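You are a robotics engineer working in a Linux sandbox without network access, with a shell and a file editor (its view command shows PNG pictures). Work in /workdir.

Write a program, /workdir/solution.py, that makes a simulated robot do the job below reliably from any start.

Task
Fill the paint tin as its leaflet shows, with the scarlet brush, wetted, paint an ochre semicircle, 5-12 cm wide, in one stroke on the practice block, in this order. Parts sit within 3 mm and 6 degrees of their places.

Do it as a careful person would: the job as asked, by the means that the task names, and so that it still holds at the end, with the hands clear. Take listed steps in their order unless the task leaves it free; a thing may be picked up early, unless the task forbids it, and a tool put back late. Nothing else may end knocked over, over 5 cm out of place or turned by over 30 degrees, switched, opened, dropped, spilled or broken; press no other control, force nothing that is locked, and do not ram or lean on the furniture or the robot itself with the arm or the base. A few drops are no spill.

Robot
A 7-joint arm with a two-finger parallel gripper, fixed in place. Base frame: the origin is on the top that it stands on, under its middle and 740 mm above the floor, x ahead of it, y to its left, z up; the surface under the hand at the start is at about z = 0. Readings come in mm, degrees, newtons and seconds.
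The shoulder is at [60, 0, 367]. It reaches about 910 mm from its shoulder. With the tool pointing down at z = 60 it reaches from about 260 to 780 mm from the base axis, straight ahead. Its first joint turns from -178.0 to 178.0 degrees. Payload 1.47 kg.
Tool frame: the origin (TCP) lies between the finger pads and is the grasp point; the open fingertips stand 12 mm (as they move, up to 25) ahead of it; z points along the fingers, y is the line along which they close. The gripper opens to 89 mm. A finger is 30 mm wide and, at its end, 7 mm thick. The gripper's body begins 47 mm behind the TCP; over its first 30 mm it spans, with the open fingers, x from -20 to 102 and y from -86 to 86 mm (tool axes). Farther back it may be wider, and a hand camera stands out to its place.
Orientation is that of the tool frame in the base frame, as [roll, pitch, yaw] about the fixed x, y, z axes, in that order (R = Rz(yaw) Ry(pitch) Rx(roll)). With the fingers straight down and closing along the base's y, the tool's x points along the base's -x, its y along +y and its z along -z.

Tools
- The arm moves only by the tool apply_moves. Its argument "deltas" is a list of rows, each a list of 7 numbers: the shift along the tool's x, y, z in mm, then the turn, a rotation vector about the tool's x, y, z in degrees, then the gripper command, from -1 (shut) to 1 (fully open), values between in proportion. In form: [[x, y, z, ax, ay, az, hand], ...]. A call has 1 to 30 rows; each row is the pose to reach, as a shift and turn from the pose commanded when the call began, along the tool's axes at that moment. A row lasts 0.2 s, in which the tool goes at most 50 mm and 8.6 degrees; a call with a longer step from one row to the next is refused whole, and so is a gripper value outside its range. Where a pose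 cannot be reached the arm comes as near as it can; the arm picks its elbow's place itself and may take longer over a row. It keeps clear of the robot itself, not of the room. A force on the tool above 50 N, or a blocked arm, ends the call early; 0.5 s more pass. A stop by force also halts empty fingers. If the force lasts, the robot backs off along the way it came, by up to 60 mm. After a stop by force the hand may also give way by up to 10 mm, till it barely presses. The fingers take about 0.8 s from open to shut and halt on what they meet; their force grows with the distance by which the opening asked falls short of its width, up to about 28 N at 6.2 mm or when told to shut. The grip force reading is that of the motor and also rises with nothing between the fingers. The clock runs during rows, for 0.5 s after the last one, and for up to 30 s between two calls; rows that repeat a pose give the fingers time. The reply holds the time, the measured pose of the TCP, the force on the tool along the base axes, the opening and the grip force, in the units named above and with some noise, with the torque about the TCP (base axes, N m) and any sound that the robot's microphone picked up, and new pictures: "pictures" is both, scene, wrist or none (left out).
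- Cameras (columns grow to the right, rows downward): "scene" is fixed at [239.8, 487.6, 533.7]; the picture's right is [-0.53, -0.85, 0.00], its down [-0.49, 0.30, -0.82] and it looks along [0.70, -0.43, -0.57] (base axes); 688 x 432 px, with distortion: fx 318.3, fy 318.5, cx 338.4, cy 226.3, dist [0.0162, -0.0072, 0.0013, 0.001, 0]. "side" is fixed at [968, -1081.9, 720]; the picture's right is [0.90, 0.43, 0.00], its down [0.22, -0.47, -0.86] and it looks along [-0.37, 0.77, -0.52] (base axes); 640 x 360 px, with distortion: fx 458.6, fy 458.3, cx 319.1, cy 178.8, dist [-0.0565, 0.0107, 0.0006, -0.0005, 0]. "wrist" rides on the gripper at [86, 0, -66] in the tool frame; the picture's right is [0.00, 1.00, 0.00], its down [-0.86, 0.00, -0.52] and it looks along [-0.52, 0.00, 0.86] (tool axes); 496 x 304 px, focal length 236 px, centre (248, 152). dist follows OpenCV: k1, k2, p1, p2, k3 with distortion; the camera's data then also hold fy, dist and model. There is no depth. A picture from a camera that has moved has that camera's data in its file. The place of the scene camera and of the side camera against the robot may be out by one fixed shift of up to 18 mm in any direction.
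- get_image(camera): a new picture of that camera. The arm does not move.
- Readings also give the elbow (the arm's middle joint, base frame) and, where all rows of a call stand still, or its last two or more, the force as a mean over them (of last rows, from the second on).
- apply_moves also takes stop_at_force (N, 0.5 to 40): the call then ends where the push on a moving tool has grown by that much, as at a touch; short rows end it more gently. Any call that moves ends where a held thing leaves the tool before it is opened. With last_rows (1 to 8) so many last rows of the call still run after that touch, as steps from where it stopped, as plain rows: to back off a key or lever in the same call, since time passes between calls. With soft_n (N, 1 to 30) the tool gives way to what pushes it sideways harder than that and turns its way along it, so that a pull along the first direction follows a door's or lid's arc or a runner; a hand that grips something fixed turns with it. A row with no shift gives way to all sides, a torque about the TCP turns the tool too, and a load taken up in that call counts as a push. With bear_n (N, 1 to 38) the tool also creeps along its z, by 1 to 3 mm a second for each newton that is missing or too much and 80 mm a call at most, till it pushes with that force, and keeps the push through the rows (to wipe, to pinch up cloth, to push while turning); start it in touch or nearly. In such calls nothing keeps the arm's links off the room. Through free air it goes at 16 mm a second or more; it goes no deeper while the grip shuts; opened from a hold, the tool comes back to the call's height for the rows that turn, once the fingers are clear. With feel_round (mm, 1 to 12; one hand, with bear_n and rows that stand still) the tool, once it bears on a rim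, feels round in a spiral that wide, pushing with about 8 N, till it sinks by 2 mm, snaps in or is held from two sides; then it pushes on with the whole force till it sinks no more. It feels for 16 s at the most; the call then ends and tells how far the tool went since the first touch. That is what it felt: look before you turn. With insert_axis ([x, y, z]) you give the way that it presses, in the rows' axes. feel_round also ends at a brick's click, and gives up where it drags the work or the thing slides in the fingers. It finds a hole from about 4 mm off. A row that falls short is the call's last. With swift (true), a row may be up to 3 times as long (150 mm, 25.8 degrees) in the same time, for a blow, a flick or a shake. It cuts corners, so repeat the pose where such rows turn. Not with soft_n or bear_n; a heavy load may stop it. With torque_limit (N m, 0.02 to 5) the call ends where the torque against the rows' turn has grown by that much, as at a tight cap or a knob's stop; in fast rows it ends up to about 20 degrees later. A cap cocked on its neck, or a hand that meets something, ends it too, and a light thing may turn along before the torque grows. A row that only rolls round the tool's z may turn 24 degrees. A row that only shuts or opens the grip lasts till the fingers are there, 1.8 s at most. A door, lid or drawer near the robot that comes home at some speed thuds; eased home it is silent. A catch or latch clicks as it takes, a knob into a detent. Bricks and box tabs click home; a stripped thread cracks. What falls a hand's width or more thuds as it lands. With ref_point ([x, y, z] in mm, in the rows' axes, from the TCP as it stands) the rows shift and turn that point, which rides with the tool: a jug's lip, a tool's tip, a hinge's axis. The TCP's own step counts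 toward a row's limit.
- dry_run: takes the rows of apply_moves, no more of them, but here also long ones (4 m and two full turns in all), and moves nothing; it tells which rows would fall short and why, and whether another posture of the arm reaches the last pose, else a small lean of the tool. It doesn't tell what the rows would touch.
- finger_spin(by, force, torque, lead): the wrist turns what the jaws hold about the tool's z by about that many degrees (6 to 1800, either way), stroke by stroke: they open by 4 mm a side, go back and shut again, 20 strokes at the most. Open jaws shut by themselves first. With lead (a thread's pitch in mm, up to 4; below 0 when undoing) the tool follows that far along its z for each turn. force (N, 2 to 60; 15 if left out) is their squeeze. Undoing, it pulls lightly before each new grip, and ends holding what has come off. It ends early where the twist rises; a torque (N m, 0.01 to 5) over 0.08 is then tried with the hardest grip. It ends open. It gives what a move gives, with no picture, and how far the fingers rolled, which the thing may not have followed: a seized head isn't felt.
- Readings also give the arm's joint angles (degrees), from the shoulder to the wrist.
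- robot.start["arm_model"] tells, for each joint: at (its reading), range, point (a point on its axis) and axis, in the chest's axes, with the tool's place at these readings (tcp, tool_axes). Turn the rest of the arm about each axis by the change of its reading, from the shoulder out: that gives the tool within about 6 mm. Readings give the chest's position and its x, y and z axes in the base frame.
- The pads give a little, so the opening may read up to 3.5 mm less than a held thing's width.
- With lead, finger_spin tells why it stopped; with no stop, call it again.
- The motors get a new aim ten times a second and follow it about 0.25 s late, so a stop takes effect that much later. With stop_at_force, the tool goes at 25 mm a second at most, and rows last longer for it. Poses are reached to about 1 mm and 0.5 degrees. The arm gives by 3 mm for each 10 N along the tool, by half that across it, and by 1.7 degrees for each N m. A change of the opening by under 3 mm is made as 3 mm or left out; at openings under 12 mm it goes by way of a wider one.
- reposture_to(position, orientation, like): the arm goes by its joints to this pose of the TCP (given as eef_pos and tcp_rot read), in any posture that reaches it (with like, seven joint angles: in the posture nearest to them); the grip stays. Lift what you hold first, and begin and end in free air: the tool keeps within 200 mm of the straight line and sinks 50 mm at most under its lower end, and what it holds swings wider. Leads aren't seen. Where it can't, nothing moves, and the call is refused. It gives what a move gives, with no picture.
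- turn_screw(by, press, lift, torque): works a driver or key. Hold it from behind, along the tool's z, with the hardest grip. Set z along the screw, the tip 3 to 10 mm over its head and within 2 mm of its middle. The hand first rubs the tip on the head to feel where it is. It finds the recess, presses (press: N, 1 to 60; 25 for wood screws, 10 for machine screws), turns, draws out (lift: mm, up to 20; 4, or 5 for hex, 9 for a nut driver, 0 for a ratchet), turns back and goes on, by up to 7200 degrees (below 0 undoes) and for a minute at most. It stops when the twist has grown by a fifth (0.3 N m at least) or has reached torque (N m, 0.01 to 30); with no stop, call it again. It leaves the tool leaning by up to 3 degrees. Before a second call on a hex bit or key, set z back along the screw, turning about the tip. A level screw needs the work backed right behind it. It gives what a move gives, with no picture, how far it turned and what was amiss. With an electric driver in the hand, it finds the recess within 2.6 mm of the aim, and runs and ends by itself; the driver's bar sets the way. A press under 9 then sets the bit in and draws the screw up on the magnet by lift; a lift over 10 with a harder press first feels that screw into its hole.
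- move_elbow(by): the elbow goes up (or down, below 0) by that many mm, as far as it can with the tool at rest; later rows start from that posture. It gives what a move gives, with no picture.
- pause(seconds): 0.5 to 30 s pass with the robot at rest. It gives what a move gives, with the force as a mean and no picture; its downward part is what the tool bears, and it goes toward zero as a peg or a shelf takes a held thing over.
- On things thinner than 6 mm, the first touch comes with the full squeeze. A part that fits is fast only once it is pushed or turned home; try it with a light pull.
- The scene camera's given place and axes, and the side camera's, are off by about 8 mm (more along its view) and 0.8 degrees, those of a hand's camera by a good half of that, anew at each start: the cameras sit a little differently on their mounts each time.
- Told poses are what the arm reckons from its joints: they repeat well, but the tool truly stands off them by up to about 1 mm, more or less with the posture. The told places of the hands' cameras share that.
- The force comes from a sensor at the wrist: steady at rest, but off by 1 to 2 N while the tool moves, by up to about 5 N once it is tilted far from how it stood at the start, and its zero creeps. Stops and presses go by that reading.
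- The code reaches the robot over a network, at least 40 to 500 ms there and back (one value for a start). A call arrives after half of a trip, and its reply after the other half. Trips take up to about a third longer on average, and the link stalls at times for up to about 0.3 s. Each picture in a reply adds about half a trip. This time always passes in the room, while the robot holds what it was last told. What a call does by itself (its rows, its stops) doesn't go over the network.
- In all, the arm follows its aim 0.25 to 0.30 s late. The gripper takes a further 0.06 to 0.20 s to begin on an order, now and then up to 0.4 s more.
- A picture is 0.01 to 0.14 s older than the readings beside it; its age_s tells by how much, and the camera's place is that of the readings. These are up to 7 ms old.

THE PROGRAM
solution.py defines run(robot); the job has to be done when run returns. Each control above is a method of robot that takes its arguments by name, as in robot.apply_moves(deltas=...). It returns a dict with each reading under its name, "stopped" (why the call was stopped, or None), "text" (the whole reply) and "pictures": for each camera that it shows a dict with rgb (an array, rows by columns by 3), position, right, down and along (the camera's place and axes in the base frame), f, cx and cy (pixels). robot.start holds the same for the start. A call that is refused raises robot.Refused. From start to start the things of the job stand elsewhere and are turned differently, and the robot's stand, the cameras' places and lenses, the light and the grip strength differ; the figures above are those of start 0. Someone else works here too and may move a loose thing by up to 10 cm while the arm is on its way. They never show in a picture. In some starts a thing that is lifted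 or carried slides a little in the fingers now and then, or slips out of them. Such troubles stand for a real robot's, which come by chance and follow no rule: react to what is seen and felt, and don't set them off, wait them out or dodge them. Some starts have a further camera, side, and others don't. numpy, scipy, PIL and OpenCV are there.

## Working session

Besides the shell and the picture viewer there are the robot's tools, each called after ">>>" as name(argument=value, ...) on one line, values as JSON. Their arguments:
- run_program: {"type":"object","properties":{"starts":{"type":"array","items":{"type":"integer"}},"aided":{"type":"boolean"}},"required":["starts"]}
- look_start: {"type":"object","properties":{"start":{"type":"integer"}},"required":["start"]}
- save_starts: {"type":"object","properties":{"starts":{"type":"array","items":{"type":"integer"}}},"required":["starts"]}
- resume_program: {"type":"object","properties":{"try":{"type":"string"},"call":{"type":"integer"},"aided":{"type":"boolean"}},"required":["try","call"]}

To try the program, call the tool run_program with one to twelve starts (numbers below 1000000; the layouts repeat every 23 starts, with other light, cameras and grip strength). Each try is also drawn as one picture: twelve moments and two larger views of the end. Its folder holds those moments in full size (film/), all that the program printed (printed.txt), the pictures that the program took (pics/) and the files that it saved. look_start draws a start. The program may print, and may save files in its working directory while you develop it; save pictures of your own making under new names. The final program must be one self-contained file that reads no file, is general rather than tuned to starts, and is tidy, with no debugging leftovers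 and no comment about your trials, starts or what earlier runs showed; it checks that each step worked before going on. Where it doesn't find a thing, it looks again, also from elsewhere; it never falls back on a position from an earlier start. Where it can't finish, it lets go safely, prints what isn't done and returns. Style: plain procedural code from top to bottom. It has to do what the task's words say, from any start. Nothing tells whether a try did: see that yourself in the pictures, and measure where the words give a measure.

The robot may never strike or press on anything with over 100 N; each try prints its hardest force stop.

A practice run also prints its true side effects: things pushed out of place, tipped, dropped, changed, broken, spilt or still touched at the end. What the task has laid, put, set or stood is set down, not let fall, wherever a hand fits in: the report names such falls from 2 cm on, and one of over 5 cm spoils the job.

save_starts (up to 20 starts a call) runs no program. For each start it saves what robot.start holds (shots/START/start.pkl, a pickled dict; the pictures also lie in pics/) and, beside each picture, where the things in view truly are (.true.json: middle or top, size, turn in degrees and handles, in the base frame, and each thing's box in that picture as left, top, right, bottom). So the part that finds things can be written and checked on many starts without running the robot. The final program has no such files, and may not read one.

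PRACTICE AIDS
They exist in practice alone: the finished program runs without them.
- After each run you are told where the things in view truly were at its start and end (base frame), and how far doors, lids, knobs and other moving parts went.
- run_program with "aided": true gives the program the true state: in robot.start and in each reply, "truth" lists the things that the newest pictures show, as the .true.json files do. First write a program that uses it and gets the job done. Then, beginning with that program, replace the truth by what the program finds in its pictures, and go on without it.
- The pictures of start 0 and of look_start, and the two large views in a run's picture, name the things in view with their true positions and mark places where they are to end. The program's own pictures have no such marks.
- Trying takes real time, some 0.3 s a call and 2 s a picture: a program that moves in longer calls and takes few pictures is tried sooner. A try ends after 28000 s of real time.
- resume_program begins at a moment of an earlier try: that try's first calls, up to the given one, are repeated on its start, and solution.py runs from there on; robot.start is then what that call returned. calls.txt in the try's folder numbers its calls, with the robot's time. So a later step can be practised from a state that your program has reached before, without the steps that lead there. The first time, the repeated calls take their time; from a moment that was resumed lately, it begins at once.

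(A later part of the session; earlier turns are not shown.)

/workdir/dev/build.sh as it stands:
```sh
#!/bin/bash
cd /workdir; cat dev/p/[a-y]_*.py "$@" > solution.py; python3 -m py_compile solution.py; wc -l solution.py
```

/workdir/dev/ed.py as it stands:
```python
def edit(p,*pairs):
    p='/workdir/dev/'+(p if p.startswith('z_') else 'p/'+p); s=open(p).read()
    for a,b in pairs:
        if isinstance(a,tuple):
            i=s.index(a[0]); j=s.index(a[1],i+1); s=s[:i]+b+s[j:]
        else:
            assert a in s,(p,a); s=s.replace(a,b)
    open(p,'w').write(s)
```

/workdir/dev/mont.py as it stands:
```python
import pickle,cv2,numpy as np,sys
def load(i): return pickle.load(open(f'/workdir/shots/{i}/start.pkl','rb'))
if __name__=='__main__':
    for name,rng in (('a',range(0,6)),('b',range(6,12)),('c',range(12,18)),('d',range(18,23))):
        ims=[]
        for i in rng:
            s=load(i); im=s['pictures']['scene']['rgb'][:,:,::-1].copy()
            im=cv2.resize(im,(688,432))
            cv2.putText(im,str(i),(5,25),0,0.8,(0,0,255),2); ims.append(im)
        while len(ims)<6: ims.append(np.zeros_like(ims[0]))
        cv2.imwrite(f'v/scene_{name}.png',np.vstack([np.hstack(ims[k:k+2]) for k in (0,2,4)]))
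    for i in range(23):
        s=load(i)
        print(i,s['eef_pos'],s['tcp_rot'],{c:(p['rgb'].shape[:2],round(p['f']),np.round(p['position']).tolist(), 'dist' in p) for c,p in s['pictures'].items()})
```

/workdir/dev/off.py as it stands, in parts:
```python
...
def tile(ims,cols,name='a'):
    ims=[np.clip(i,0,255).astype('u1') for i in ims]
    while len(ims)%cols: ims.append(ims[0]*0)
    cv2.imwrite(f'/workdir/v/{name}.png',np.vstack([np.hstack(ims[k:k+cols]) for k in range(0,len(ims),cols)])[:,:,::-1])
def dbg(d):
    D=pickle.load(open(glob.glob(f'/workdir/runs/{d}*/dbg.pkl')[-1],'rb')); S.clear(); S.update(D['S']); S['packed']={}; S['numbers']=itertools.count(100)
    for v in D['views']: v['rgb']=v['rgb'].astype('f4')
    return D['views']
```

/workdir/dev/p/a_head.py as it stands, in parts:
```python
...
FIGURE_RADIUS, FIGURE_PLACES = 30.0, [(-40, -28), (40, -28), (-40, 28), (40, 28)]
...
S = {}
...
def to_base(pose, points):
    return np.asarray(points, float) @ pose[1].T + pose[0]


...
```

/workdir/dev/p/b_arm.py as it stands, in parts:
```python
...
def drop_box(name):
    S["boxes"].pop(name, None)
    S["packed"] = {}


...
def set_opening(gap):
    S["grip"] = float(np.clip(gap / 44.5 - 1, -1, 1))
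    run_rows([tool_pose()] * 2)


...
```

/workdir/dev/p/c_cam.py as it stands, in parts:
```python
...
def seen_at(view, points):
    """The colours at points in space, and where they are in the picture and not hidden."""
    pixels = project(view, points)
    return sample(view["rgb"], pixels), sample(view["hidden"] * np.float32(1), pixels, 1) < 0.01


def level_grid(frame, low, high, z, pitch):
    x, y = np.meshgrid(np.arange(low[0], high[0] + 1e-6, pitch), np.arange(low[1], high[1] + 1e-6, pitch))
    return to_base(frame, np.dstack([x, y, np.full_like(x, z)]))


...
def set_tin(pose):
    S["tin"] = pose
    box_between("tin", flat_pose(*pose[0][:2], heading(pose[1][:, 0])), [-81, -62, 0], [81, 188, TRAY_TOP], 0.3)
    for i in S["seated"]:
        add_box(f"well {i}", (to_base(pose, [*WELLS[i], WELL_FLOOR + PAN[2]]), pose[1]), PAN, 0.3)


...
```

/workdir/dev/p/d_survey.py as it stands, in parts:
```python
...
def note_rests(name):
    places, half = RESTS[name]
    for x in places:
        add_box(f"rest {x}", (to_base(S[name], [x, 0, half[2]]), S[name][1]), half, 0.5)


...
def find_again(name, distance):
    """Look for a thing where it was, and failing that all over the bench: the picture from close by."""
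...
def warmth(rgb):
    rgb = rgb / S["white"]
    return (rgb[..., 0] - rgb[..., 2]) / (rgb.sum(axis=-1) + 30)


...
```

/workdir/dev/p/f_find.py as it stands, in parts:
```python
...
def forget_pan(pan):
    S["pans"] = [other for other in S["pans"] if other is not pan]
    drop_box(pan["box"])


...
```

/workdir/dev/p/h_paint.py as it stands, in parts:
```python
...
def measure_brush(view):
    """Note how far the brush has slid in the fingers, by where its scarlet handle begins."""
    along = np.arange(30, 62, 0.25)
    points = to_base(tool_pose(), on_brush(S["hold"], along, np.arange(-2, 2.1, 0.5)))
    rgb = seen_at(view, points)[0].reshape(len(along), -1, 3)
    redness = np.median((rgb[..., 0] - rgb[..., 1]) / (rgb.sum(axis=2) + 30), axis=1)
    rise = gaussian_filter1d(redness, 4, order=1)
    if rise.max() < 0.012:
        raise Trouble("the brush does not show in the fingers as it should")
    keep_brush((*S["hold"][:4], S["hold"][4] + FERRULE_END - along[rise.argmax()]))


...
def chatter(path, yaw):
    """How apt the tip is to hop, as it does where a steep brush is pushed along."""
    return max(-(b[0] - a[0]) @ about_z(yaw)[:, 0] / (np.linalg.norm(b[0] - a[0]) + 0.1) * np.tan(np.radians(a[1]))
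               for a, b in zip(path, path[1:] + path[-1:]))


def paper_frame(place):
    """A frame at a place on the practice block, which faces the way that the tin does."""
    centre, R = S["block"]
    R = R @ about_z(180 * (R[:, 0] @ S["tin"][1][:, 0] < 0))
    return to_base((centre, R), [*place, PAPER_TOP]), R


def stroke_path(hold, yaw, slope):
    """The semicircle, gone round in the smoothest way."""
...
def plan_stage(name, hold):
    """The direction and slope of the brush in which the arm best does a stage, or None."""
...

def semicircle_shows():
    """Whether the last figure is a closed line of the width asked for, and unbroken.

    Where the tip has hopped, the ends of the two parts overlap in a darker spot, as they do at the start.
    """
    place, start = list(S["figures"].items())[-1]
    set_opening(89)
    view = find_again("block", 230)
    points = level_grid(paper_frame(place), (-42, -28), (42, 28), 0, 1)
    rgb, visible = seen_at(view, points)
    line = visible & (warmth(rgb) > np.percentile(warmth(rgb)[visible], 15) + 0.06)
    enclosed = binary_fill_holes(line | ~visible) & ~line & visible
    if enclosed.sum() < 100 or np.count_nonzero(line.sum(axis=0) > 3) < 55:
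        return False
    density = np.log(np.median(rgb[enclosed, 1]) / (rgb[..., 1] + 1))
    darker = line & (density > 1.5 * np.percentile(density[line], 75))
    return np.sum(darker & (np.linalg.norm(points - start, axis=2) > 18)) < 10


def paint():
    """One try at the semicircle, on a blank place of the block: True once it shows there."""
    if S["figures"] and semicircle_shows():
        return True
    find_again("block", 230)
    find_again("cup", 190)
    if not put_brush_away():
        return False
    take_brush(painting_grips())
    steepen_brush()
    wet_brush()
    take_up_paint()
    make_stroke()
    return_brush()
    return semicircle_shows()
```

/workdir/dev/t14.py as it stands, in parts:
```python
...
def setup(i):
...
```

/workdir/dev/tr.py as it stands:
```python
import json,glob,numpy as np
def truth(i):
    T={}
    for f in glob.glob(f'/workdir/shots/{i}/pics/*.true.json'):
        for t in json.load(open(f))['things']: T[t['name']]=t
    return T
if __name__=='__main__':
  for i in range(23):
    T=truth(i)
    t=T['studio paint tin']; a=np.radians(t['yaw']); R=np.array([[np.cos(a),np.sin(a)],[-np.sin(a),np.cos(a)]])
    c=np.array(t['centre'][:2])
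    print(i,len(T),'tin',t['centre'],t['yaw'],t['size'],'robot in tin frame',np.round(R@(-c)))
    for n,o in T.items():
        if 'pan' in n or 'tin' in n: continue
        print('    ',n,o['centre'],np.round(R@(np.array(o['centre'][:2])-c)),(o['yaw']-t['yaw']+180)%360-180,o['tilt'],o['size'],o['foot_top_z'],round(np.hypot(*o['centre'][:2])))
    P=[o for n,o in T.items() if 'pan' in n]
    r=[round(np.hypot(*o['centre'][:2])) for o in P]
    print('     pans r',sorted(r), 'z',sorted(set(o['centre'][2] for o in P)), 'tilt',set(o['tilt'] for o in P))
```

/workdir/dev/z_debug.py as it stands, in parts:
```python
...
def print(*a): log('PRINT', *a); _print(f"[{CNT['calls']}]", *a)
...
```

```bash
cd /workdir && cat > dev/t40.py <<'EOF'
exec(open('dev/off.py').read())
ims=[]
for n in ['038_start0/','038_start12/','038_start2/','038_start24/','036_start0/','036_start12/','036_start18/','036_start2/','036_start24/','036_start7/']:
    D=pickle.load(open(f'runs/{n}dbg.pkl','rb')); S.clear(); S.update(D['S']); view=D['views'][-2]; 
    L=open(f'runs/{n}log.txt').read().splitlines(); v=int([l for l in L if 'painted' in l][-1].split(' v')[1]); view=D['views'][v]; view['rgb']=view['rgb'].astype('f4')
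    out=[]
    for place in ((-41,29),(41,29),(-41,-29),(41,-29)):
        points = level_grid(paper_frame(place), (-42, -28), (42, 28), 0, 1)
        rgb, visible = seen_at(view, points)
        line = visible & (warmth(rgb) > np.percentile(warmth(rgb)[visible], 15) + 0.06)
        enclosed = binary_fill_holes(line | ~visible) & ~line & visible
        wide=np.count_nonzero(line.sum(axis=0) > 3); im=rgb.copy(); s=f"enc{enclosed.sum()} w{wide}"
        if enclosed.sum()>50:
            density = np.log(np.median(rgb[enclosed, 1]) / (rgb[..., 1] + 1)); ref=np.percentile(density[line], 75)
            darker = line & (density > 1.5 * ref); im[darker]=(0,0,255)
            far=[np.linalg.norm(points-to_base(paper_frame(place),[x,-15,0]),axis=2)>18 for x in (-30,30)]
            s+=f" d{ref:.2f} n{[int((darker&f).sum()) for f in far]} mx{(density*line*far[0]*far[1]).max()/ref:.2f}"
        out.append(s)
        if line.sum()>300: ims.append(cv2.resize(im[::-1],None,fx=2,fy=2))
    print(n,' | '.join(o for o in out if not o.startswith('enc0 w0')))
tile(ims,7)
EOF
python3 dev/t40.py 2>&1 | cut -c1-200
```

```text
038_start0/ enc396 w79 d0.48 n[215, 120] mx1.05 | enc365 w78 d0.43 n[0, 5] mx1.11 | enc388 w78 d0.44 n[242, 0] mx1.10 | enc398 w79 d0.43 n[0, 10] mx1.11
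038_start12/ enc291 w75 d0.59 n[222, 138] mx2.22 | enc432 w78 d0.41 n[0, 0] mx1.26 | enc512 w81 d0.37 n[0, 0] mx1.23
038_start2/ enc534 w77 d0.44 n[126, 139] mx2.85 | enc362 w74 d0.23 n[264, 66] mx2.58 | enc1 w76 | enc362 w78 d0.34 n[171, 143] mx3.67
038_start24/ enc492 w78 d0.39 n[179, 118] mx2.84 | enc373 w76 d0.40 n[0, 0] mx1.21 | enc401 w75 d0.38 n[0, 0] mx1.20 | enc377 w76 d0.48 n[161, 149] mx2.24
036_start0/ enc308 w78 d0.62 n[172, 0] mx1.26 | enc0 w1 | enc0 w51 | enc316 w78 d0.65 n[316, 0] mx0.89
036_start12/ enc379 w74 d0.46 n[182, 58] mx1.14 | enc471 w74 d0.45 n[202, 6] mx1.90 | enc0 w4
036_start18/ enc445 w75 d0.39 n[126, 1] mx1.53 | enc0 w3 | enc492 w74 d0.26 n[64, 25] mx1.16 | enc0 w3
036_start2/ enc411 w76 d0.21 n[0, 0] mx1.35 | enc0 w1 | enc411 w76 d0.11 n[14, 470] mx2.58
036_start24/ enc385 w77 d0.46 n[227, 21] mx1.78 | enc0 w1 | enc384 w78 d0.44 n[257, 0] mx1.15 | enc0 w1
036_start7/ enc452 w74 d0.39 n[198, 10] mx1.86 | enc0 w2 | enc435 w74 d0.32 n[0, 0] mx1.28
```

View /workdir/v/a.png

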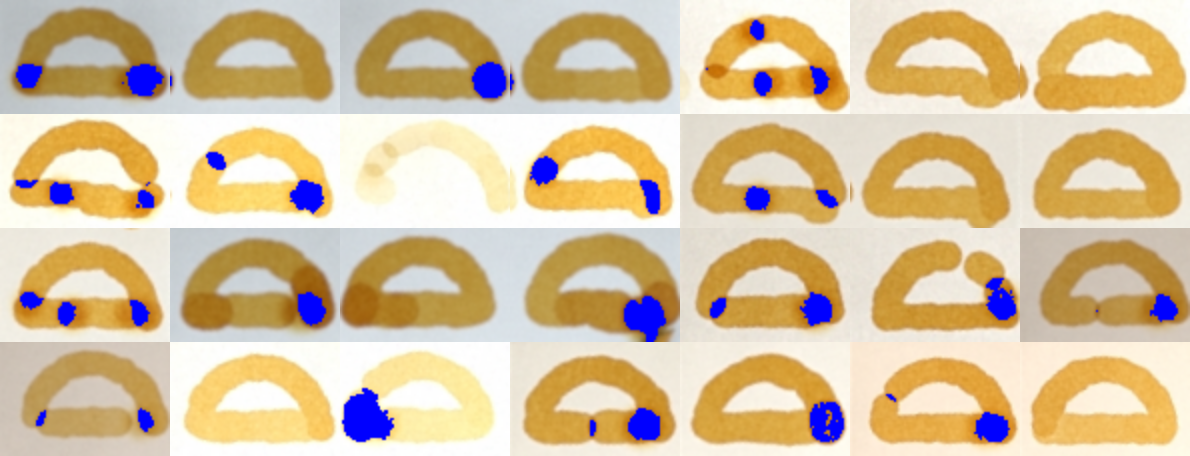

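```bash
cd /workdir && python3 - <<'EOF'
exec(open('/workdir/dev/ed.py').read())
edit('h_paint.py',
(("def semicircle_shows():","def paint():"),'''def is_one_line(rgb, excused):
    """Whether a picture, at a pixel to the mm, shows a closed line of paint over 5 cm wide, and unbroken.

    Where the tip has hopped, the line has a gap, a neck, or a darker spot where its parts overlap.
    """
    line = warmth(rgb) > np.percentile(warmth(rgb)[~excused], 15) + 0.06
    core = distance_transform_edt(np.pad(line | excused, 1))[1:-1, 1:-1] > 4.5
    enclosed = binary_fill_holes(core) & ~line & ~excused
    if enclosed.sum() < 80 or np.count_nonzero(line.sum(axis=0) > 3) < 55:
        return False
    density = np.log(np.median(rgb[enclosed, 1]) / (rgb[..., 1] + 1))[core & ~excused]
    return np.sum(density > 1.42 * np.percentile(density, 75)) < 4


def semicircle_shows():
    """Look at the last figure on the block. Its two ends may overlap."""
    place, start = list(S["figures"].items())[-1]
    set_opening(89)
    view = find_again("block", 230)
    points = level_grid(paper_frame(place), (-42, -30), (42, 30), 0, 1)
    rgb, visible = seen_at(view, points)
    return is_one_line(rgb, ~visible | (np.linalg.norm(points - start, axis=2) < 17))


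'''))
EOF
cat > dev/t40.py <<'EOF'
exec(open('dev/off.py').read())
ims=[]
for n in ['038_start0/','038_start12/','038_start2/','038_start24/','036_start0/','036_start12/','036_start18/','036_start2/','036_start24/','036_start7/']:
    D=pickle.load(open(f'runs/{n}dbg.pkl','rb')); S.clear(); S.update(D['S'])
    L=open(f'runs/{n}log.txt').read().splitlines(); v=int([l for l in L if 'painted' in l][-1].split(' v')[1]); view=D['views'][v]; view['rgb']=view['rgb'].astype('f4')
    for place in ((-41,29),(41,29),(-41,-29),(41,-29)):
        points = level_grid(paper_frame(place), (-42, -30), (42, 30), 0, 1)
        rgb, visible = seen_at(view, points)
        if (warmth(rgb) > np.percentile(warmth(rgb), 15) + 0.06).sum()<400: continue
        r=[int(is_one_line(rgb,~visible|(np.linalg.norm(points-to_base(paper_frame(place),[x,-15,0]),axis=2)<17))) for x in (-30,30)]
        im=cv2.resize(rgb[::-1],None,fx=2,fy=2); cv2.putText(im,str(r),(2,14),0,.5,(0,0,255)); ims.append(im)
tile(ims,7)
EOF
python3 dev/t40.py 2>&1 | cut -c1-200
sed -i 's/rgb = seen_at(view, points)\[0\].reshape(len(along), -1, 3)/&/' dev/p/h_paint.py
sed -i "s/out.append(f\"hold /out.append(f\"place {S['figure place']} hold /" dev/t17.py
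(python3 dev/t17.py 0 1 3 4 5 6 7 8 9 10 11 > /tmp/a.txt 2>&1 & python3 dev/t17.py 12 13 14 15 16 17 18 19 20 21 22 > /tmp/b.txt 2>&1; wait); cut -c1-230 /tmp/a.txt /tmp/b.txt | sed 's/\.0//g'
```

```text
0 11 place (-40, -28) hold [180, -19, 12, 13, 86] j4 65 | steep [ 100. -145.] | dip y-95 s50 c2 | rub y-15 s40 c1 | stroke y-115 s27 c51 | chat 0.36 room 18 step 6.9 21 | ret 21 of -24
1 9 place (-40, -28) hold [180, -22, 11, 13, 87] j4 58 | steep [ 100. -145.] | dip y-80 s50 c2 | rub y-20 s40 c1 | stroke y-120 s27 c48 | chat 0.34 room 18 step 6.9 21 | ret 21 of -24
3 12 place (-40, 28) hold [180, -19, 12, 13, 86] j4 158 | steep [280. 175.] | dip y90 s50 c2 | rub y110 s40 c1 | stroke y10 s31 c73 | chat 0.42 room 17 step 6.4 20 | ret 21 of -24
4 12 place (-40, 28) hold [180, 0, 15, 13, 83] j4 165 | steep [  60. -145.] | dip y91 s50 c4 | rub y111 s40 c1 | stroke y11 s35 c82 | chat 0.44 room 18 step 5.9 20 | ret 21 of -24
5 11 place (-40, 28) hold [180, -19, 12, 13, 86] j4 158 | steep [280. 175.] | dip y90 s50 c2 | rub y110 s40 c1 | stroke y10 s31 c73 | chat 0.42 room 17 step 6.4 20 | ret 21 of -24
6 11 place (-40, 28) hold [180, 0, 15, 13, 83] j4 162 | steep [320. 175.] | dip y-6 s50 c6 | rub y-26 s40 c1 | stroke y-146 s35 c79 | chat 0.39 room 18 step 5.9 21 | ret 21 of -24
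7 7 place (-40, -28) hold [180, -22, 11, 13, 87] j4 58 | steep [ 100. -145.] | dip y-80 s50 c2 | rub y-20 s40 c1 | stroke y-120 s27 c48 | chat 0.34 room 18 step 6.9 21 | ret 21 of -24
8 11 place (-40, 28) hold [180, 0, 15, 13, 83] j4 165 | steep [280. 175.] | dip y-84 s50 c4 | rub y-24 s40 c1 | stroke y-144 s35 c75 | chat 0.38 room 18 step 5.9 21 | ret 21 of -24
9 10 place (-40, 28) hold [180, 0, 15, 13, 83] j4 170 | steep [ -60. -145.] | dip y-90 s50 c3 | rub y-30 s40 c0 | stroke y30 s35 c80 | chat 0.41 room 18 step 5.9 21 | ret 21 of -24
10 12 place (-40, 28) hold [180, -10, 13, 13, 85] j4 160 | steep [280. 175.] | dip y96 s50 c4 | rub y116 s40 c1 | stroke y-44 s27 c59 | chat 0.29 room 16 step 6.9 21 | ret 21 of -24
11 11 place (-40, 28) hold [180, 0, 15, 13, 83] j4 166 | steep [280. 175.] | dip y-85 s50 c4 | rub y-25 s40 c1 | stroke y-145 s35 c75 | chat 0.38 room 18 step 5.9 21 | ret 21 of -24
12 8 place (-40, -28) hold [180, -22, 11, 13, 87] j4 59 | steep [ 100. -145.] | dip y-175 s50 c1 | rub y-155 s40 c0 | stroke y-115 s27 c50 | chat 0.36 room 18 step 6.9 21 | ret 21 of -24
13 11 place (-40, 28) hold [180, -19, 12, 13, 86] j4 158 | steep [280. 175.] | dip y90 s50 c2 | rub y110 s40 c1 | stroke y10 s31 c74 | chat 0.42 room 17 step 6.4 20 | ret 21 of -24
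14 12 place (-40, 28) hold [180, 0, 15, 13, 83] j4 164 | steep [280. 175.] | dip y90 s50 c4 | rub y110 s40 c1 | stroke y10 s35 c83 | chat 0.44 room 18 step 5.9 20 | ret 21 of -24
15 12 place (-40, 28) hold [180, 0, 15, 13, 83] j4 165 | steep [280. 175.] | dip y89 s50 c4 | rub y109 s40 c1 | stroke y29 s35 c85 | chat 0.41 room 18 step 5.9 21 | ret 21 of -24
16 11 place (-40, 28) hold [180, 0, 15, 13, 83] j4 170 | steep [ -60. -145.] | dip y-90 s50 c3 | rub y-30 s40 c0 | stroke y30 s35 c80 | chat 0.41 room 18 step 5.9 21 | ret 21 of -24
17 7 place (-40, -28) hold [180, -22, 11, 13, 87] j4 59 | steep [ 100. -145.] | dip y-175 s50 c1 | rub y-155 s40 c0 | stroke y-115 s27 c50 | chat 0.36 room 18 step 6.9 21 | ret 21 of -24
18 5 place (-40, -28) hold [180, -22, 11, 13, 87] j4 46 | steep [ 100. -145.] | dip y-80 s50 c2 | rub y-20 s40 c1 | stroke y-120 s27 c47 | chat 0.34 room 18 step 6.9 21 | ret 21 of -24
19 10 place (-40, 28) hold [180, 0, 15, 13, 83] j4 169 | steep [ -20. -145.] | dip y92 s50 c4 | rub y112 s40 c1 | stroke y32 s35 c79 | chat 0.40 room 18 step 5.9 21 | ret 21 of -24
20 11 place (-40, 28) hold [180, 0, 15, 13, 83] j4 164 | steep [280. 175.] | dip y95 s50 c5 | rub y95 s40 c2 | stroke y15 s35 c80 | chat 0.43 room 17 step 5.9 20 | ret 21 of -24
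21 10 place (-40, 28) hold [180, 0, 15, 13, 83] j4 170 | steep [ -60. -145.] | dip y-90 s50 c3 | rub y-30 s40 c0 | stroke y30 s35 c80 | chat 0.41 room 18 step 5.9 21 | ret 21 of -24
22 7 place (-40, -28) hold [180, -22, 11, 13, 87] j4 58 | steep [ 100. -145.] | dip y-80 s50 c2 | rub y-20 s40 c1 | stroke y-120 s27 c48 | chat 0.34 room 18 step 6.9 21 | ret 21 of -24
```

View /workdir/v/a.png

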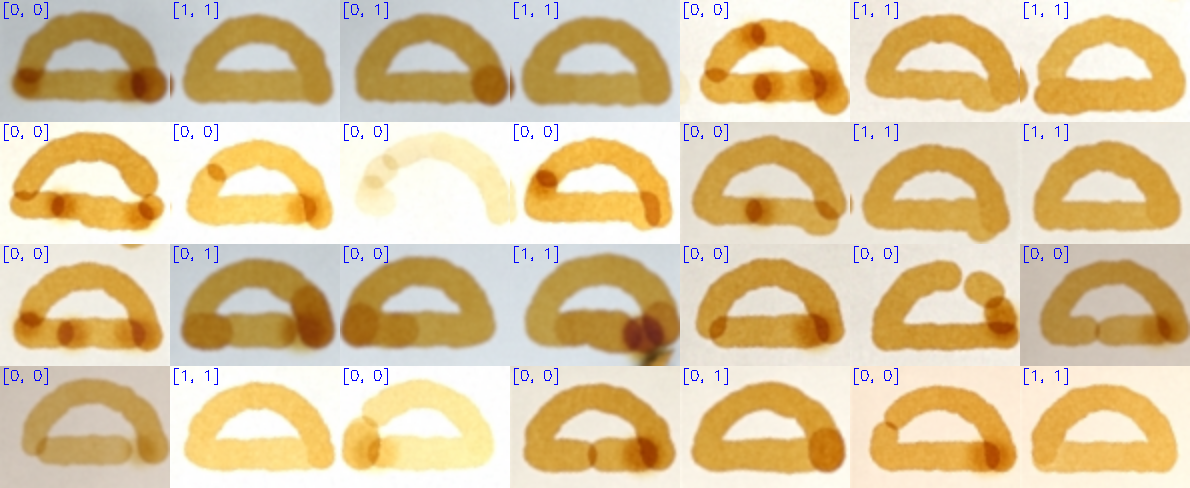

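```bash
cd /workdir && cat > dev/t41.py <<'EOF'
__name__='x'; exec(open('dev/t14.py').read())
for i in map(int,sys.argv[1:]):
    setup(i); t=time.time()
    for p in list(S['pans']): forget_pan(p)
    S['seated']=set(range(12)); set_tin(S['tin']); drop_box('tube'); note_rests('brush'); drop_box('brush'); out=[]
    hold=(180,39,11.3,13.2,86.7) if i in (0,1,2,7,12,17,18,22) else (180,39,15,13.2,83)
    for place in sorted(FIGURE_PLACES, key=lambda place: abs(np.linalg.norm(paper_frame(place)[0] - S["shoulder"]) - 600)):
        S['figure place']=place; p=plan_stage('stroke',hold)
        out.append(f'{place} '+('none' if p is None else f"s{p['slope']} c{p['cost']:.0f} ch{chatter(stroke_path(hold,p['yaw'],p['slope']),p['yaw']):.2f}"))
    print(i,' | '.join(out))
EOF
(python3 dev/t41.py 0 1 3 4 6 8 9 > /tmp/a.txt 2>&1 & python3 dev/t41.py 10 12 14 15 18 19 20 > /tmp/b.txt 2>&1; wait); cat /tmp/a.txt /tmp/b.txt; dev/build.sh dev/z_debug.py
```

```text
0 (-40, -28) s27 c57 ch0.32 | (-40, 28) s27 c50 ch0.36 | (40, -28) s27 c46 ch0.29 | (40, 28) s27 c66 ch0.42
1 (-40, -28) s27 c48 ch0.34 | (-40, 28) s27 c50 ch0.34 | (40, -28) none | (40, 28) none
3 (-40, 28) s35 c80 ch0.41 | (-40, -28) none | (40, 28) s35 c81 ch0.32 | (40, -28) none
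4 (-40, 28) s35 c82 ch0.44 | (-40, -28) none | (40, 28) s35 c77 ch0.40 | (40, -28) none
6 (-40, 28) s35 c79 ch0.44 | (40, 28) s35 c87 ch0.45 | (-40, -28) s27 c63 ch0.34 | (40, -28) none
8 (-40, 28) s35 c75 ch0.38 | (40, 28) s35 c77 ch0.38 | (-40, -28) s27 c61 ch0.34 | (40, -28) none
9 (-40, 28) s35 c80 ch0.41 | (40, 28) s35 c82 ch0.32 | (-40, -28) none | (40, -28) none
10 (-40, 28) s31 c81 ch0.35 | (-40, -28) s27 c72 ch0.28 | (40, 28) s35 c75 ch0.38 | (40, -28) s27 c64 ch0.34
12 (-40, -28) s27 c55 ch0.32 | (-40, 28) s27 c49 ch0.36 | (40, -28) none | (40, 28) none
14 (-40, 28) s35 c83 ch0.44 | (-40, -28) none | (40, 28) s35 c77 ch0.41 | (40, -28) none
15 (-40, 28) s35 c85 ch0.41 | (-40, -28) none | (40, 28) s35 c78 ch0.41 | (40, -28) none
18 (-40, -28) s27 c47 ch0.34 | (-40, 28) s27 c53 ch0.41 | (40, -28) none | (40, 28) none
19 (-40, 28) s35 c79 ch0.40 | (-40, -28) none | (40, 28) s35 c84 ch0.33 | (40, -28) none
20 (-40, 28) s35 c80 ch0.43 | (-40, -28) s27 c61 ch0.29 | (40, 28) s35 c78 ch0.38 | (40, -28) s35 c83 ch0.35
2176 solution.py
```

>>> run_program(starts=[38,33,37,40,42,45], aided=true)

```text
start 38: the program ran to its end; ended at 3443 s after 1743 calls; force stops 0; side effects: none; picture: runs/039_start38/film.png
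truly, at the start (base frame, mm): studio paint tin middle [241.0, 354.0, 17.0], turned -89.0 degrees; lemon yellow whole pan middle [259.0, 739.0, 18.0], turned 170.0 degrees; yellow ochre whole pan middle [254.0, 499.0, 18.0], turned 24.0 degrees; orange whole pan middle [339.0, 518.0, 18.0], turned 148.0 degrees; cadmium red whole pan middle [342.0, 737.0, 18.0], turned -51.0 degrees; rose whole pan middle [219.0, 699.0, 18.0], turned 163.0 degrees; violet whole pan middle [148.0, 592.0, 14.0], turned -96.0 degrees; cobalt blue whole pan middle [279.0, 654.0, 18.0], turned 89.0 degrees; turquoise whole pan middle [46.0, 587.0, 6.0], turned -63.0 degrees; sap green whole pan middle [145.0, 440.0, 13.0], turned -75.0 degrees; burnt umber whole pan middle [81.0, 255.0, 6.0], turned -100.0 degrees; lamp black whole pan middle [172.0, 495.0, 18.0], turned 90.0 degrees; chinese white whole pan middle [421.0, 559.0, 18.0], turned -174.0 degrees; travel brush tube middle [389.0, 556.0, 24.0], turned -89.0 degrees; scarlet brush middle [335.0, 80.0, 27.0], turned 91.0 degrees; practice block middle [234.0, 149.0, 16.0], turned -89.0 degrees
truly, at the end (base frame, mm): studio paint tin middle [241.0, 354.0, 17.0], turned -89.0 degrees; lemon yellow whole pan middle [214.0, 554.0, 29.0], turned 171.0 degrees; yellow ochre whole pan middle [254.0, 499.0, 18.0], turned 24.0 degrees; orange whole pan middle [339.0, 518.0, 18.0], turned 148.0 degrees; cadmium red whole pan middle [342.0, 737.0, 18.0], turned -51.0 degrees; rose whole pan middle [219.0, 699.0, 18.0], turned 163.0 degrees; violet whole pan middle [148.0, 592.0, 14.0], turned -96.0 degrees; cobalt blue whole pan middle [279.0, 654.0, 18.0], turned 89.0 degrees; turquoise whole pan middle [46.0, 587.0, 6.0],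 turned -63.0 degrees; sap green whole pan middle [145.0, 440.0, 13.0], turned -75.0 degrees; burnt umber whole pan middle [81.0, 255.0, 6.0], turned -100.0 degrees; lamp black whole pan middle [226.0, 554.0, 18.0], turned 87.0 degrees; chinese white whole pan middle [421.0, 559.0, 18.0], turned -174.0 degrees; travel brush tube middle [389.0, 556.0, 24.0], turned -89.0 degrees; scarlet brush middle [335.0, 80.0, 27.0], turned 91.0 degrees; practice block middle [234.0, 149.0, 16.0], turned -89.0 degrees
[318] Trying again: a pan was not found
[455] Trying again: a pan was not found
[557] Trying again: a pan was not found
[665] Trying again: a pan was not found
[783] Trying again: a pan was not found
[912] Trying again: a pan was not found
[1030] Trying again: a pan was not found
[1180] Trying again: a pan was not found
[1295] Trying again: a pan was not found
[1425] Trying again: a pan was not found
[1527] Trying again: a pan was not found
[1634] Trying again: a pan was not found
[1740] Trying again: a pan was not found
[1742] Not done: the lemon yellow pan, the yellow ochre pan, the orange pan, the cadmium red pan, the rose pan, the violet pan, the cobalt blue pan, the turquoise pan, the sap green pan, the burnt umber pan, the lamp black pan, the chinese white pan, the tube, the semicircle, putting the brush back
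real 2173 cpu 224 calls 1743 looks 531

start 33: the program ran to its end; ended at 1074 s after 552 calls; force stops 0; side effects: none; picture: runs/039_start33/film.png
truly, at the start (base frame, mm): studio paint tin middle [469.0, 195.0, 17.0], turned -136.0 degrees; lemon yellow whole pan middle [662.0, 419.0, 18.0], turned -168.0 degrees; yellow ochre whole pan middle [511.0, 460.0, 6.0], turned -31.0 degrees; orange whole pan middle [644.0, 164.0, 18.0], turned -49.0 degrees; cadmium red whole pan middle [718.0, 300.0, 18.0], turned -71.0 degrees; rose whole pan middle [550.0, 397.0, 15.0], turned 32.0 degrees; violet whole pan middle [398.0, 261.0, 12.0], turned 72.0 degrees; cobalt blue whole pan middle [805.0, 321.0, 18.0], turned -1.0 degrees; turquoise whole pan middle [555.0, 297.0, 18.0], turned 31.0 degrees; sap green whole pan middle [712.0, 456.0, 18.0], turned -3.0 degrees; burnt umber whole pan middle [575.0, 339.0, 18.0], turned -90.0 degrees; lamp black whole pan middle [509.0, 327.0, 18.0], turned -25.0 degrees; chinese white whole pan middle [731.0, 145.0, 18.0], turned -174.0 degrees; travel brush tube middle [718.0, 225.0, 24.0], turned -136.0 degrees; scarlet brush middle [332.0, -60.0, 27.0], turned 44.0 degrees; practice block middle [314.0, 61.0, 16.0], turned -136.0 degrees
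truly, at the end (base frame, mm): studio paint tin middle [469.0, 194.0, 17.0], turned -136.0 degrees; lemon yellow whole pan middle [537.0, 209.0, 22.0], turned -136.0 degrees; yellow ochre whole pan middle [520.0, 193.0, 22.0], turned -136.0 degrees; orange whole pan middle [502.0, 177.0, 22.0], turned 44.0 degrees; cadmium red whole pan middle [485.0, 159.0, 22.0], turned 44.0 degrees; rose whole pan middle [468.0, 143.0, 22.0], turned -136.0 degrees; violet whole pan middle [451.0, 127.0, 22.0], turned 44.0 degrees; cobalt blue whole pan middle [505.0, 243.0, 22.0], turned 44.0 degrees; turquoise whole pan middle [488.0, 226.0, 22.0], turned 44.0 degrees; sap green whole pan middle [471.0, 209.0, 22.0], turned -136.0 degrees; burnt umber whole pan middle [453.0, 193.0, 22.0], turned 43.0 degrees; lamp black whole pan middle [436.0, 176.0, 22.0], turned -136.0 degrees; chinese white whole pan middle [419.0, 160.0, 22.0], turned 45.0 degrees; travel brush tube middle [437.0, 227.0, 20.0], turned -137.0 degrees; scarlet brush middle [333.0, -59.0, 27.0], turned 43.0 degrees; practice block middle [314.0, 61.0, 16.0], turned -136.0 degrees
[211] Trying again: it did not go into its place
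[547] The tin is filled and the semicircle is painted.
real 903 cpu 68 calls 548 looks 111

start 37: the program ran to its end; ended at 1113 s after 595 calls; force stops 0; side effects: none; picture: runs/039_start37/film.png
truly, at the start (base frame, mm): studio paint tin middle [230.0, 410.0, 17.0], turned -90.0 degrees; lemon yellow whole pan middle [259.0, 586.0, 18.0], turned -14.0 degrees; yellow ochre whole pan middle [174.0, 787.0, 18.0], turned 66.0 degrees; orange whole pan middle [482.0, 433.0, 10.0], turned 6.0 degrees; cadmium red whole pan middle [355.0, 697.0, 18.0], turned 29.0 degrees; rose whole pan middle [132.0, 606.0, 10.0], turned -7.0 degrees; violet whole pan middle [177.0, 678.0, 18.0], turned 28.0 degrees; cobalt blue whole pan middle [262.0, 777.0, 18.0], turned -131.0 degrees; turquoise whole pan middle [251.0, 672.0, 18.0], turned 18.0 degrees; sap green whole pan middle [90.0, 344.0, 6.0], turned 46.0 degrees; burnt umber whole pan middle [192.0, 585.0, 18.0], turned 73.0 degrees; lamp black whole pan middle [99.0, 727.0, 6.0], turned 50.0 degrees; chinese white whole pan middle [312.0, 530.0, 18.0], turned 42.0 degrees; travel brush tube middle [380.0, 610.0, 24.0], turned -90.0 degrees; scarlet brush middle [320.0, 135.0, 27.0], turned 90.0 degrees; practice block middle [220.0, 205.0, 16.0], turned -90.0 degrees
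truly, at the end (base frame, mm): studio paint tin middle [230.0, 410.0, 17.0], turned -90.0 degrees; lemon yellow whole pan middle [266.0, 469.0, 22.0], turned -90.0 degrees; yellow ochre whole pan middle [266.0, 446.0, 22.0], turned 91.0 degrees; orange whole pan middle [266.0, 422.0, 22.0], turned 90.0 degrees; cadmium red whole pan middle [266.0, 398.0, 22.0], turned -90.0 degrees; rose whole pan middle [266.0, 374.0, 22.0], turned -90.0 degrees; violet whole pan middle [266.0, 351.0, 22.0], turned -90.0 degrees; cobalt blue whole pan middle [220.0, 469.0, 22.0], turned -90.0 degrees; turquoise whole pan middle [220.0, 445.0, 22.0], turned 90.0 degrees; sap green whole pan middle [220.0, 422.0, 22.0], turned 90.0 degrees; burnt umber whole pan middle [219.0, 398.0, 22.0], turned -91.0 degrees; lamp black whole pan middle [220.0, 375.0, 22.0], turned 90.0 degrees; chinese white whole pan middle [220.0, 350.0, 22.0], turned -90.0 degrees; travel brush tube middle [184.0, 411.0, 21.0], turned -90.0 degrees; scarlet brush middle [320.0, 131.0, 27.0], turned 90.0 degrees; practice block middle [220.0, 205.0, 16.0], turned -90.0 degrees
[162] Trying again: something stopped the arm on its way
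[590] The tin is filled and the semicircle is painted.
real 908 cpu 78 calls 591 looks 121

start 40: the program ran to its end; ended at 795 s after 429 calls; force stops 0; side effects: none; picture: runs/039_start40/film.png
truly, at the start (base frame, mm): studio paint tin middle [509.0, -184.0, 17.0], turned -45.0 degrees; lemon yellow whole pan middle [415.0, -227.0, 6.0], turned 38.0 degrees; yellow ochre whole pan middle [341.0, -147.0, 14.0], turned -83.0 degrees; orange whole pan middle [555.0, 91.0, 18.0], turned -176.0 degrees; cadmium red whole pan middle [397.0, 31.0, 18.0], turned 126.0 degrees; rose whole pan middle [366.0, -57.0, 18.0], turned -82.0 degrees; violet whole pan middle [286.0, -24.0, 18.0], turned 152.0 degrees; cobalt blue whole pan middle [453.0, 168.0, 18.0], turned 57.0 degrees; turquoise whole pan middle [236.0, -140.0, 6.0], turned 132.0 degrees; sap green whole pan middle [493.0, -352.0, 6.0], turned -107.0 degrees; burnt umber whole pan middle [218.0, -206.0, 6.0], turned 137.0 degrees; lamp black whole pan middle [288.0, 47.0, 18.0], turned 88.0 degrees; chinese white whole pan middle [513.0, 130.0, 18.0], turned -176.0 degrees; travel brush tube middle [474.0, 64.0, 24.0], turned -45.0 degrees; scarlet brush middle [767.0, -315.0, 27.0], turned 135.0 degrees; practice block middle [647.0, -336.0, 16.0], turned -45.0 degrees
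truly, at the end (base frame, mm): studio paint tin middle [509.0, -184.0, 17.0], turned -45.0 degrees; lemon yellow whole pan middle [493.0, -116.0, 22.0], turned 135.0 degrees; yellow ochre whole pan middle [510.0, -133.0, 22.0], turned -45.0 degrees; orange whole pan middle [526.0, -149.0, 22.0], turned -45.0 degrees; cadmium red whole pan middle [544.0, -167.0, 22.0], turned -45.0 degrees; rose whole pan middle [561.0, -184.0, 22.0], turned -45.0 degrees; violet whole pan middle [577.0, -200.0, 22.0], turned 135.0 degrees; cobalt blue whole pan middle [461.0, -149.0, 22.0], turned 135.0 degrees; turquoise whole pan middle [477.0, -166.0, 22.0], turned -45.0 degrees; sap green whole pan middle [494.0, -182.0, 22.0], turned -45.0 degrees; burnt umber whole pan middle [511.0, -199.0, 22.0], turned 135.0 degrees; lamp black whole pan middle [528.0, -216.0, 22.0], turned -45.0 degrees; chinese white whole pan middle [545.0, -233.0, 22.0], turned 135.0 degrees; travel brush tube middle [477.0, -216.0, 20.0], turned -45.0 degrees; scarlet brush middle [769.0, -317.0, 27.0], turned 134.0 degrees; practice block middle [647.0, -336.0, 16.0], turned -45.0 degrees
[423] The tin is filled and the semicircle is painted.
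real 673 cpu 51 calls 424 looks 96

start 42: the program ran to its end; ended at 958 s after 472 calls; force stops 0; side effects: none; picture: runs/039_start42/film.png
truly, at the start (base frame, mm): studio paint tin middle [237.0, 349.0, 17.0], turned -92.0 degrees; lemon yellow whole pan middle [224.0, 501.0, 18.0], turned 78.0 degrees; yellow ochre whole pan middle [177.0, 716.0, 18.0], turned 31.0 degrees; orange whole pan middle [447.0, 267.0, 18.0], turned -155.0 degrees; cadmium red whole pan middle [393.0, 667.0, 18.0], turned 90.0 degrees; rose whole pan middle [66.0, 592.0, 6.0], turned 170.0 degrees; violet whole pan middle [89.0, 504.0, 6.0], turned -96.0 degrees; cobalt blue whole pan middle [345.0, 690.0, 18.0], turned -10.0 degrees; turquoise whole pan middle [157.0, 612.0, 15.0], turned 68.0 degrees; sap green whole pan middle [208.0, 660.0, 18.0], turned 59.0 degrees; burnt umber whole pan middle [235.0, 601.0, 18.0], turned -37.0 degrees; lamp black whole pan middle [196.0, 551.0, 18.0], turned 60.0 degrees; chinese white whole pan middle [345.0, 471.0, 18.0], turned 10.0 degrees; travel brush tube middle [395.0, 543.0, 24.0], turned -92.0 degrees; scarlet brush middle [316.0, 71.0, 27.0], turned 88.0 degrees; practice block middle [219.0, 145.0, 16.0], turned -92.0 degrees
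truly, at the end (base frame, mm): studio paint tin middle [237.0, 350.0, 17.0], turned -92.0 degrees; lemon yellow whole pan middle [276.0, 407.0, 22.0], turned 88.0 degrees; yellow ochre whole pan middle [274.0, 384.0, 22.0], turned -92.0 degrees; orange whole pan middle [274.0, 360.0, 22.0], turned 87.0 degrees; cadmium red whole pan middle [273.0, 336.0, 22.0], turned -92.0 degrees; rose whole pan middle [272.0, 313.0, 22.0], turned 87.0 degrees; violet whole pan middle [270.0, 288.0, 22.0], turned 88.0 degrees; cobalt blue whole pan middle [230.0, 410.0, 22.0], turned -92.0 degrees; turquoise whole pan middle [228.0, 385.0, 22.0], turned 87.0 degrees; sap green whole pan middle [227.0, 362.0, 22.0], turned 88.0 degrees; burnt umber whole pan middle [227.0, 338.0, 22.0], turned 88.0 degrees; lamp black whole pan middle [226.0, 314.0, 22.0], turned -92.0 degrees; chinese white whole pan middle [225.0, 291.0, 22.0], turned -92.0 degrees; travel brush tube middle [190.0, 351.0, 21.0], turned -92.0 degrees; scarlet brush middle [317.0, 72.0, 27.0], turned 89.0 degrees; practice block middle [219.0, 145.0, 16.0], turned -92.0 degrees
[148] Trying again: the pan did not show as it was
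[467] The tin is filled and the semicircle is painted.
real 801 cpu 63 calls 468 looks 108

start 45: the program ran to its end; ended at 1165 s after 629 calls; force stops 0; side effects: none; picture: runs/039_start45/film.png
truly, at the start (base frame, mm): studio paint tin middle [490.0, 230.0, 17.0], turned 0.0 degrees; lemon yellow whole pan middle [270.0, 127.0, 6.0], turned 171.0 degrees; yellow ochre whole pan middle [269.0, -20.0, 6.0], turned 55.0 degrees; orange whole pan middle [465.0, 478.0, 6.0], turned -96.0 degrees; cadmium red whole pan middle [118.0, 281.0, 18.0], turned 85.0 degrees; rose whole pan middle [423.0, 123.0, 10.0], turned -51.0 degrees; violet whole pan middle [330.0, 237.0, 18.0], turned -93.0 degrees; cobalt blue whole pan middle [208.0, 376.0, 18.0], turned 177.0 degrees; turquoise whole pan middle [165.0, 243.0, 18.0], turned -118.0 degrees; sap green whole pan middle [308.0, 178.0, 18.0], turned 72.0 degrees; burnt umber whole pan middle [197.0, 191.0, 18.0], turned -49.0 degrees; lamp black whole pan middle [174.0, 121.0, 10.0], turned -91.0 degrees; chinese white whole pan middle [280.0, 297.0, 18.0], turned -117.0 degrees; travel brush tube middle [290.0, 380.0, 24.0], turned 0.0 degrees; scarlet brush middle [765.0, 320.0, 27.0], turned 180.0 degrees; practice block middle [695.0, 220.0, 16.0], turned 0.0 degrees
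truly, at the end (base frame, mm): studio paint tin middle [489.0, 230.0, 17.0], turned 0.0 degrees; lemon yellow whole pan middle [429.0, 266.0, 22.0], turned 180.0 degrees; yellow ochre whole pan middle [453.0, 266.0, 22.0], turned 180.0 degrees; orange whole pan middle [477.0, 265.0, 22.0], turned 180.0 degrees; cadmium red whole pan middle [501.0, 266.0, 22.0], turned 0.0 degrees; rose whole pan middle [524.0, 266.0, 22.0], turned -180.0 degrees; violet whole pan middle [548.0, 265.0, 22.0], turned 180.0 degrees; cobalt blue whole pan middle [429.0, 219.0, 22.0], turned 0.0 degrees; turquoise whole pan middle [453.0, 219.0, 22.0], turned 0.0 degrees; sap green whole pan middle [477.0, 219.0, 22.0], turned 180.0 degrees; burnt umber whole pan middle [500.0, 219.0, 22.0], turned 180.0 degrees; lamp black whole pan middle [524.0, 219.0, 22.0], turned 0.0 degrees; chinese white whole pan middle [549.0, 219.0, 22.0], turned 180.0 degrees; travel brush tube middle [489.0, 184.0, 20.0], turned 0.0 degrees; scarlet brush middle [767.0, 319.0, 27.0], turned 179.0 degrees; practice block middle [695.0, 220.0, 16.0], turned 0.0 degrees
[168] Trying again: the thing slipped out of the fingers
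[179] Trying again: something stopped the arm on its way
[306] Trying again: the pan did not show as it was
[375] Trying again: something stopped the arm on its way
[623] The tin is filled and the semicircle is painted.
real 964 cpu 85 calls 624 looks 142
```

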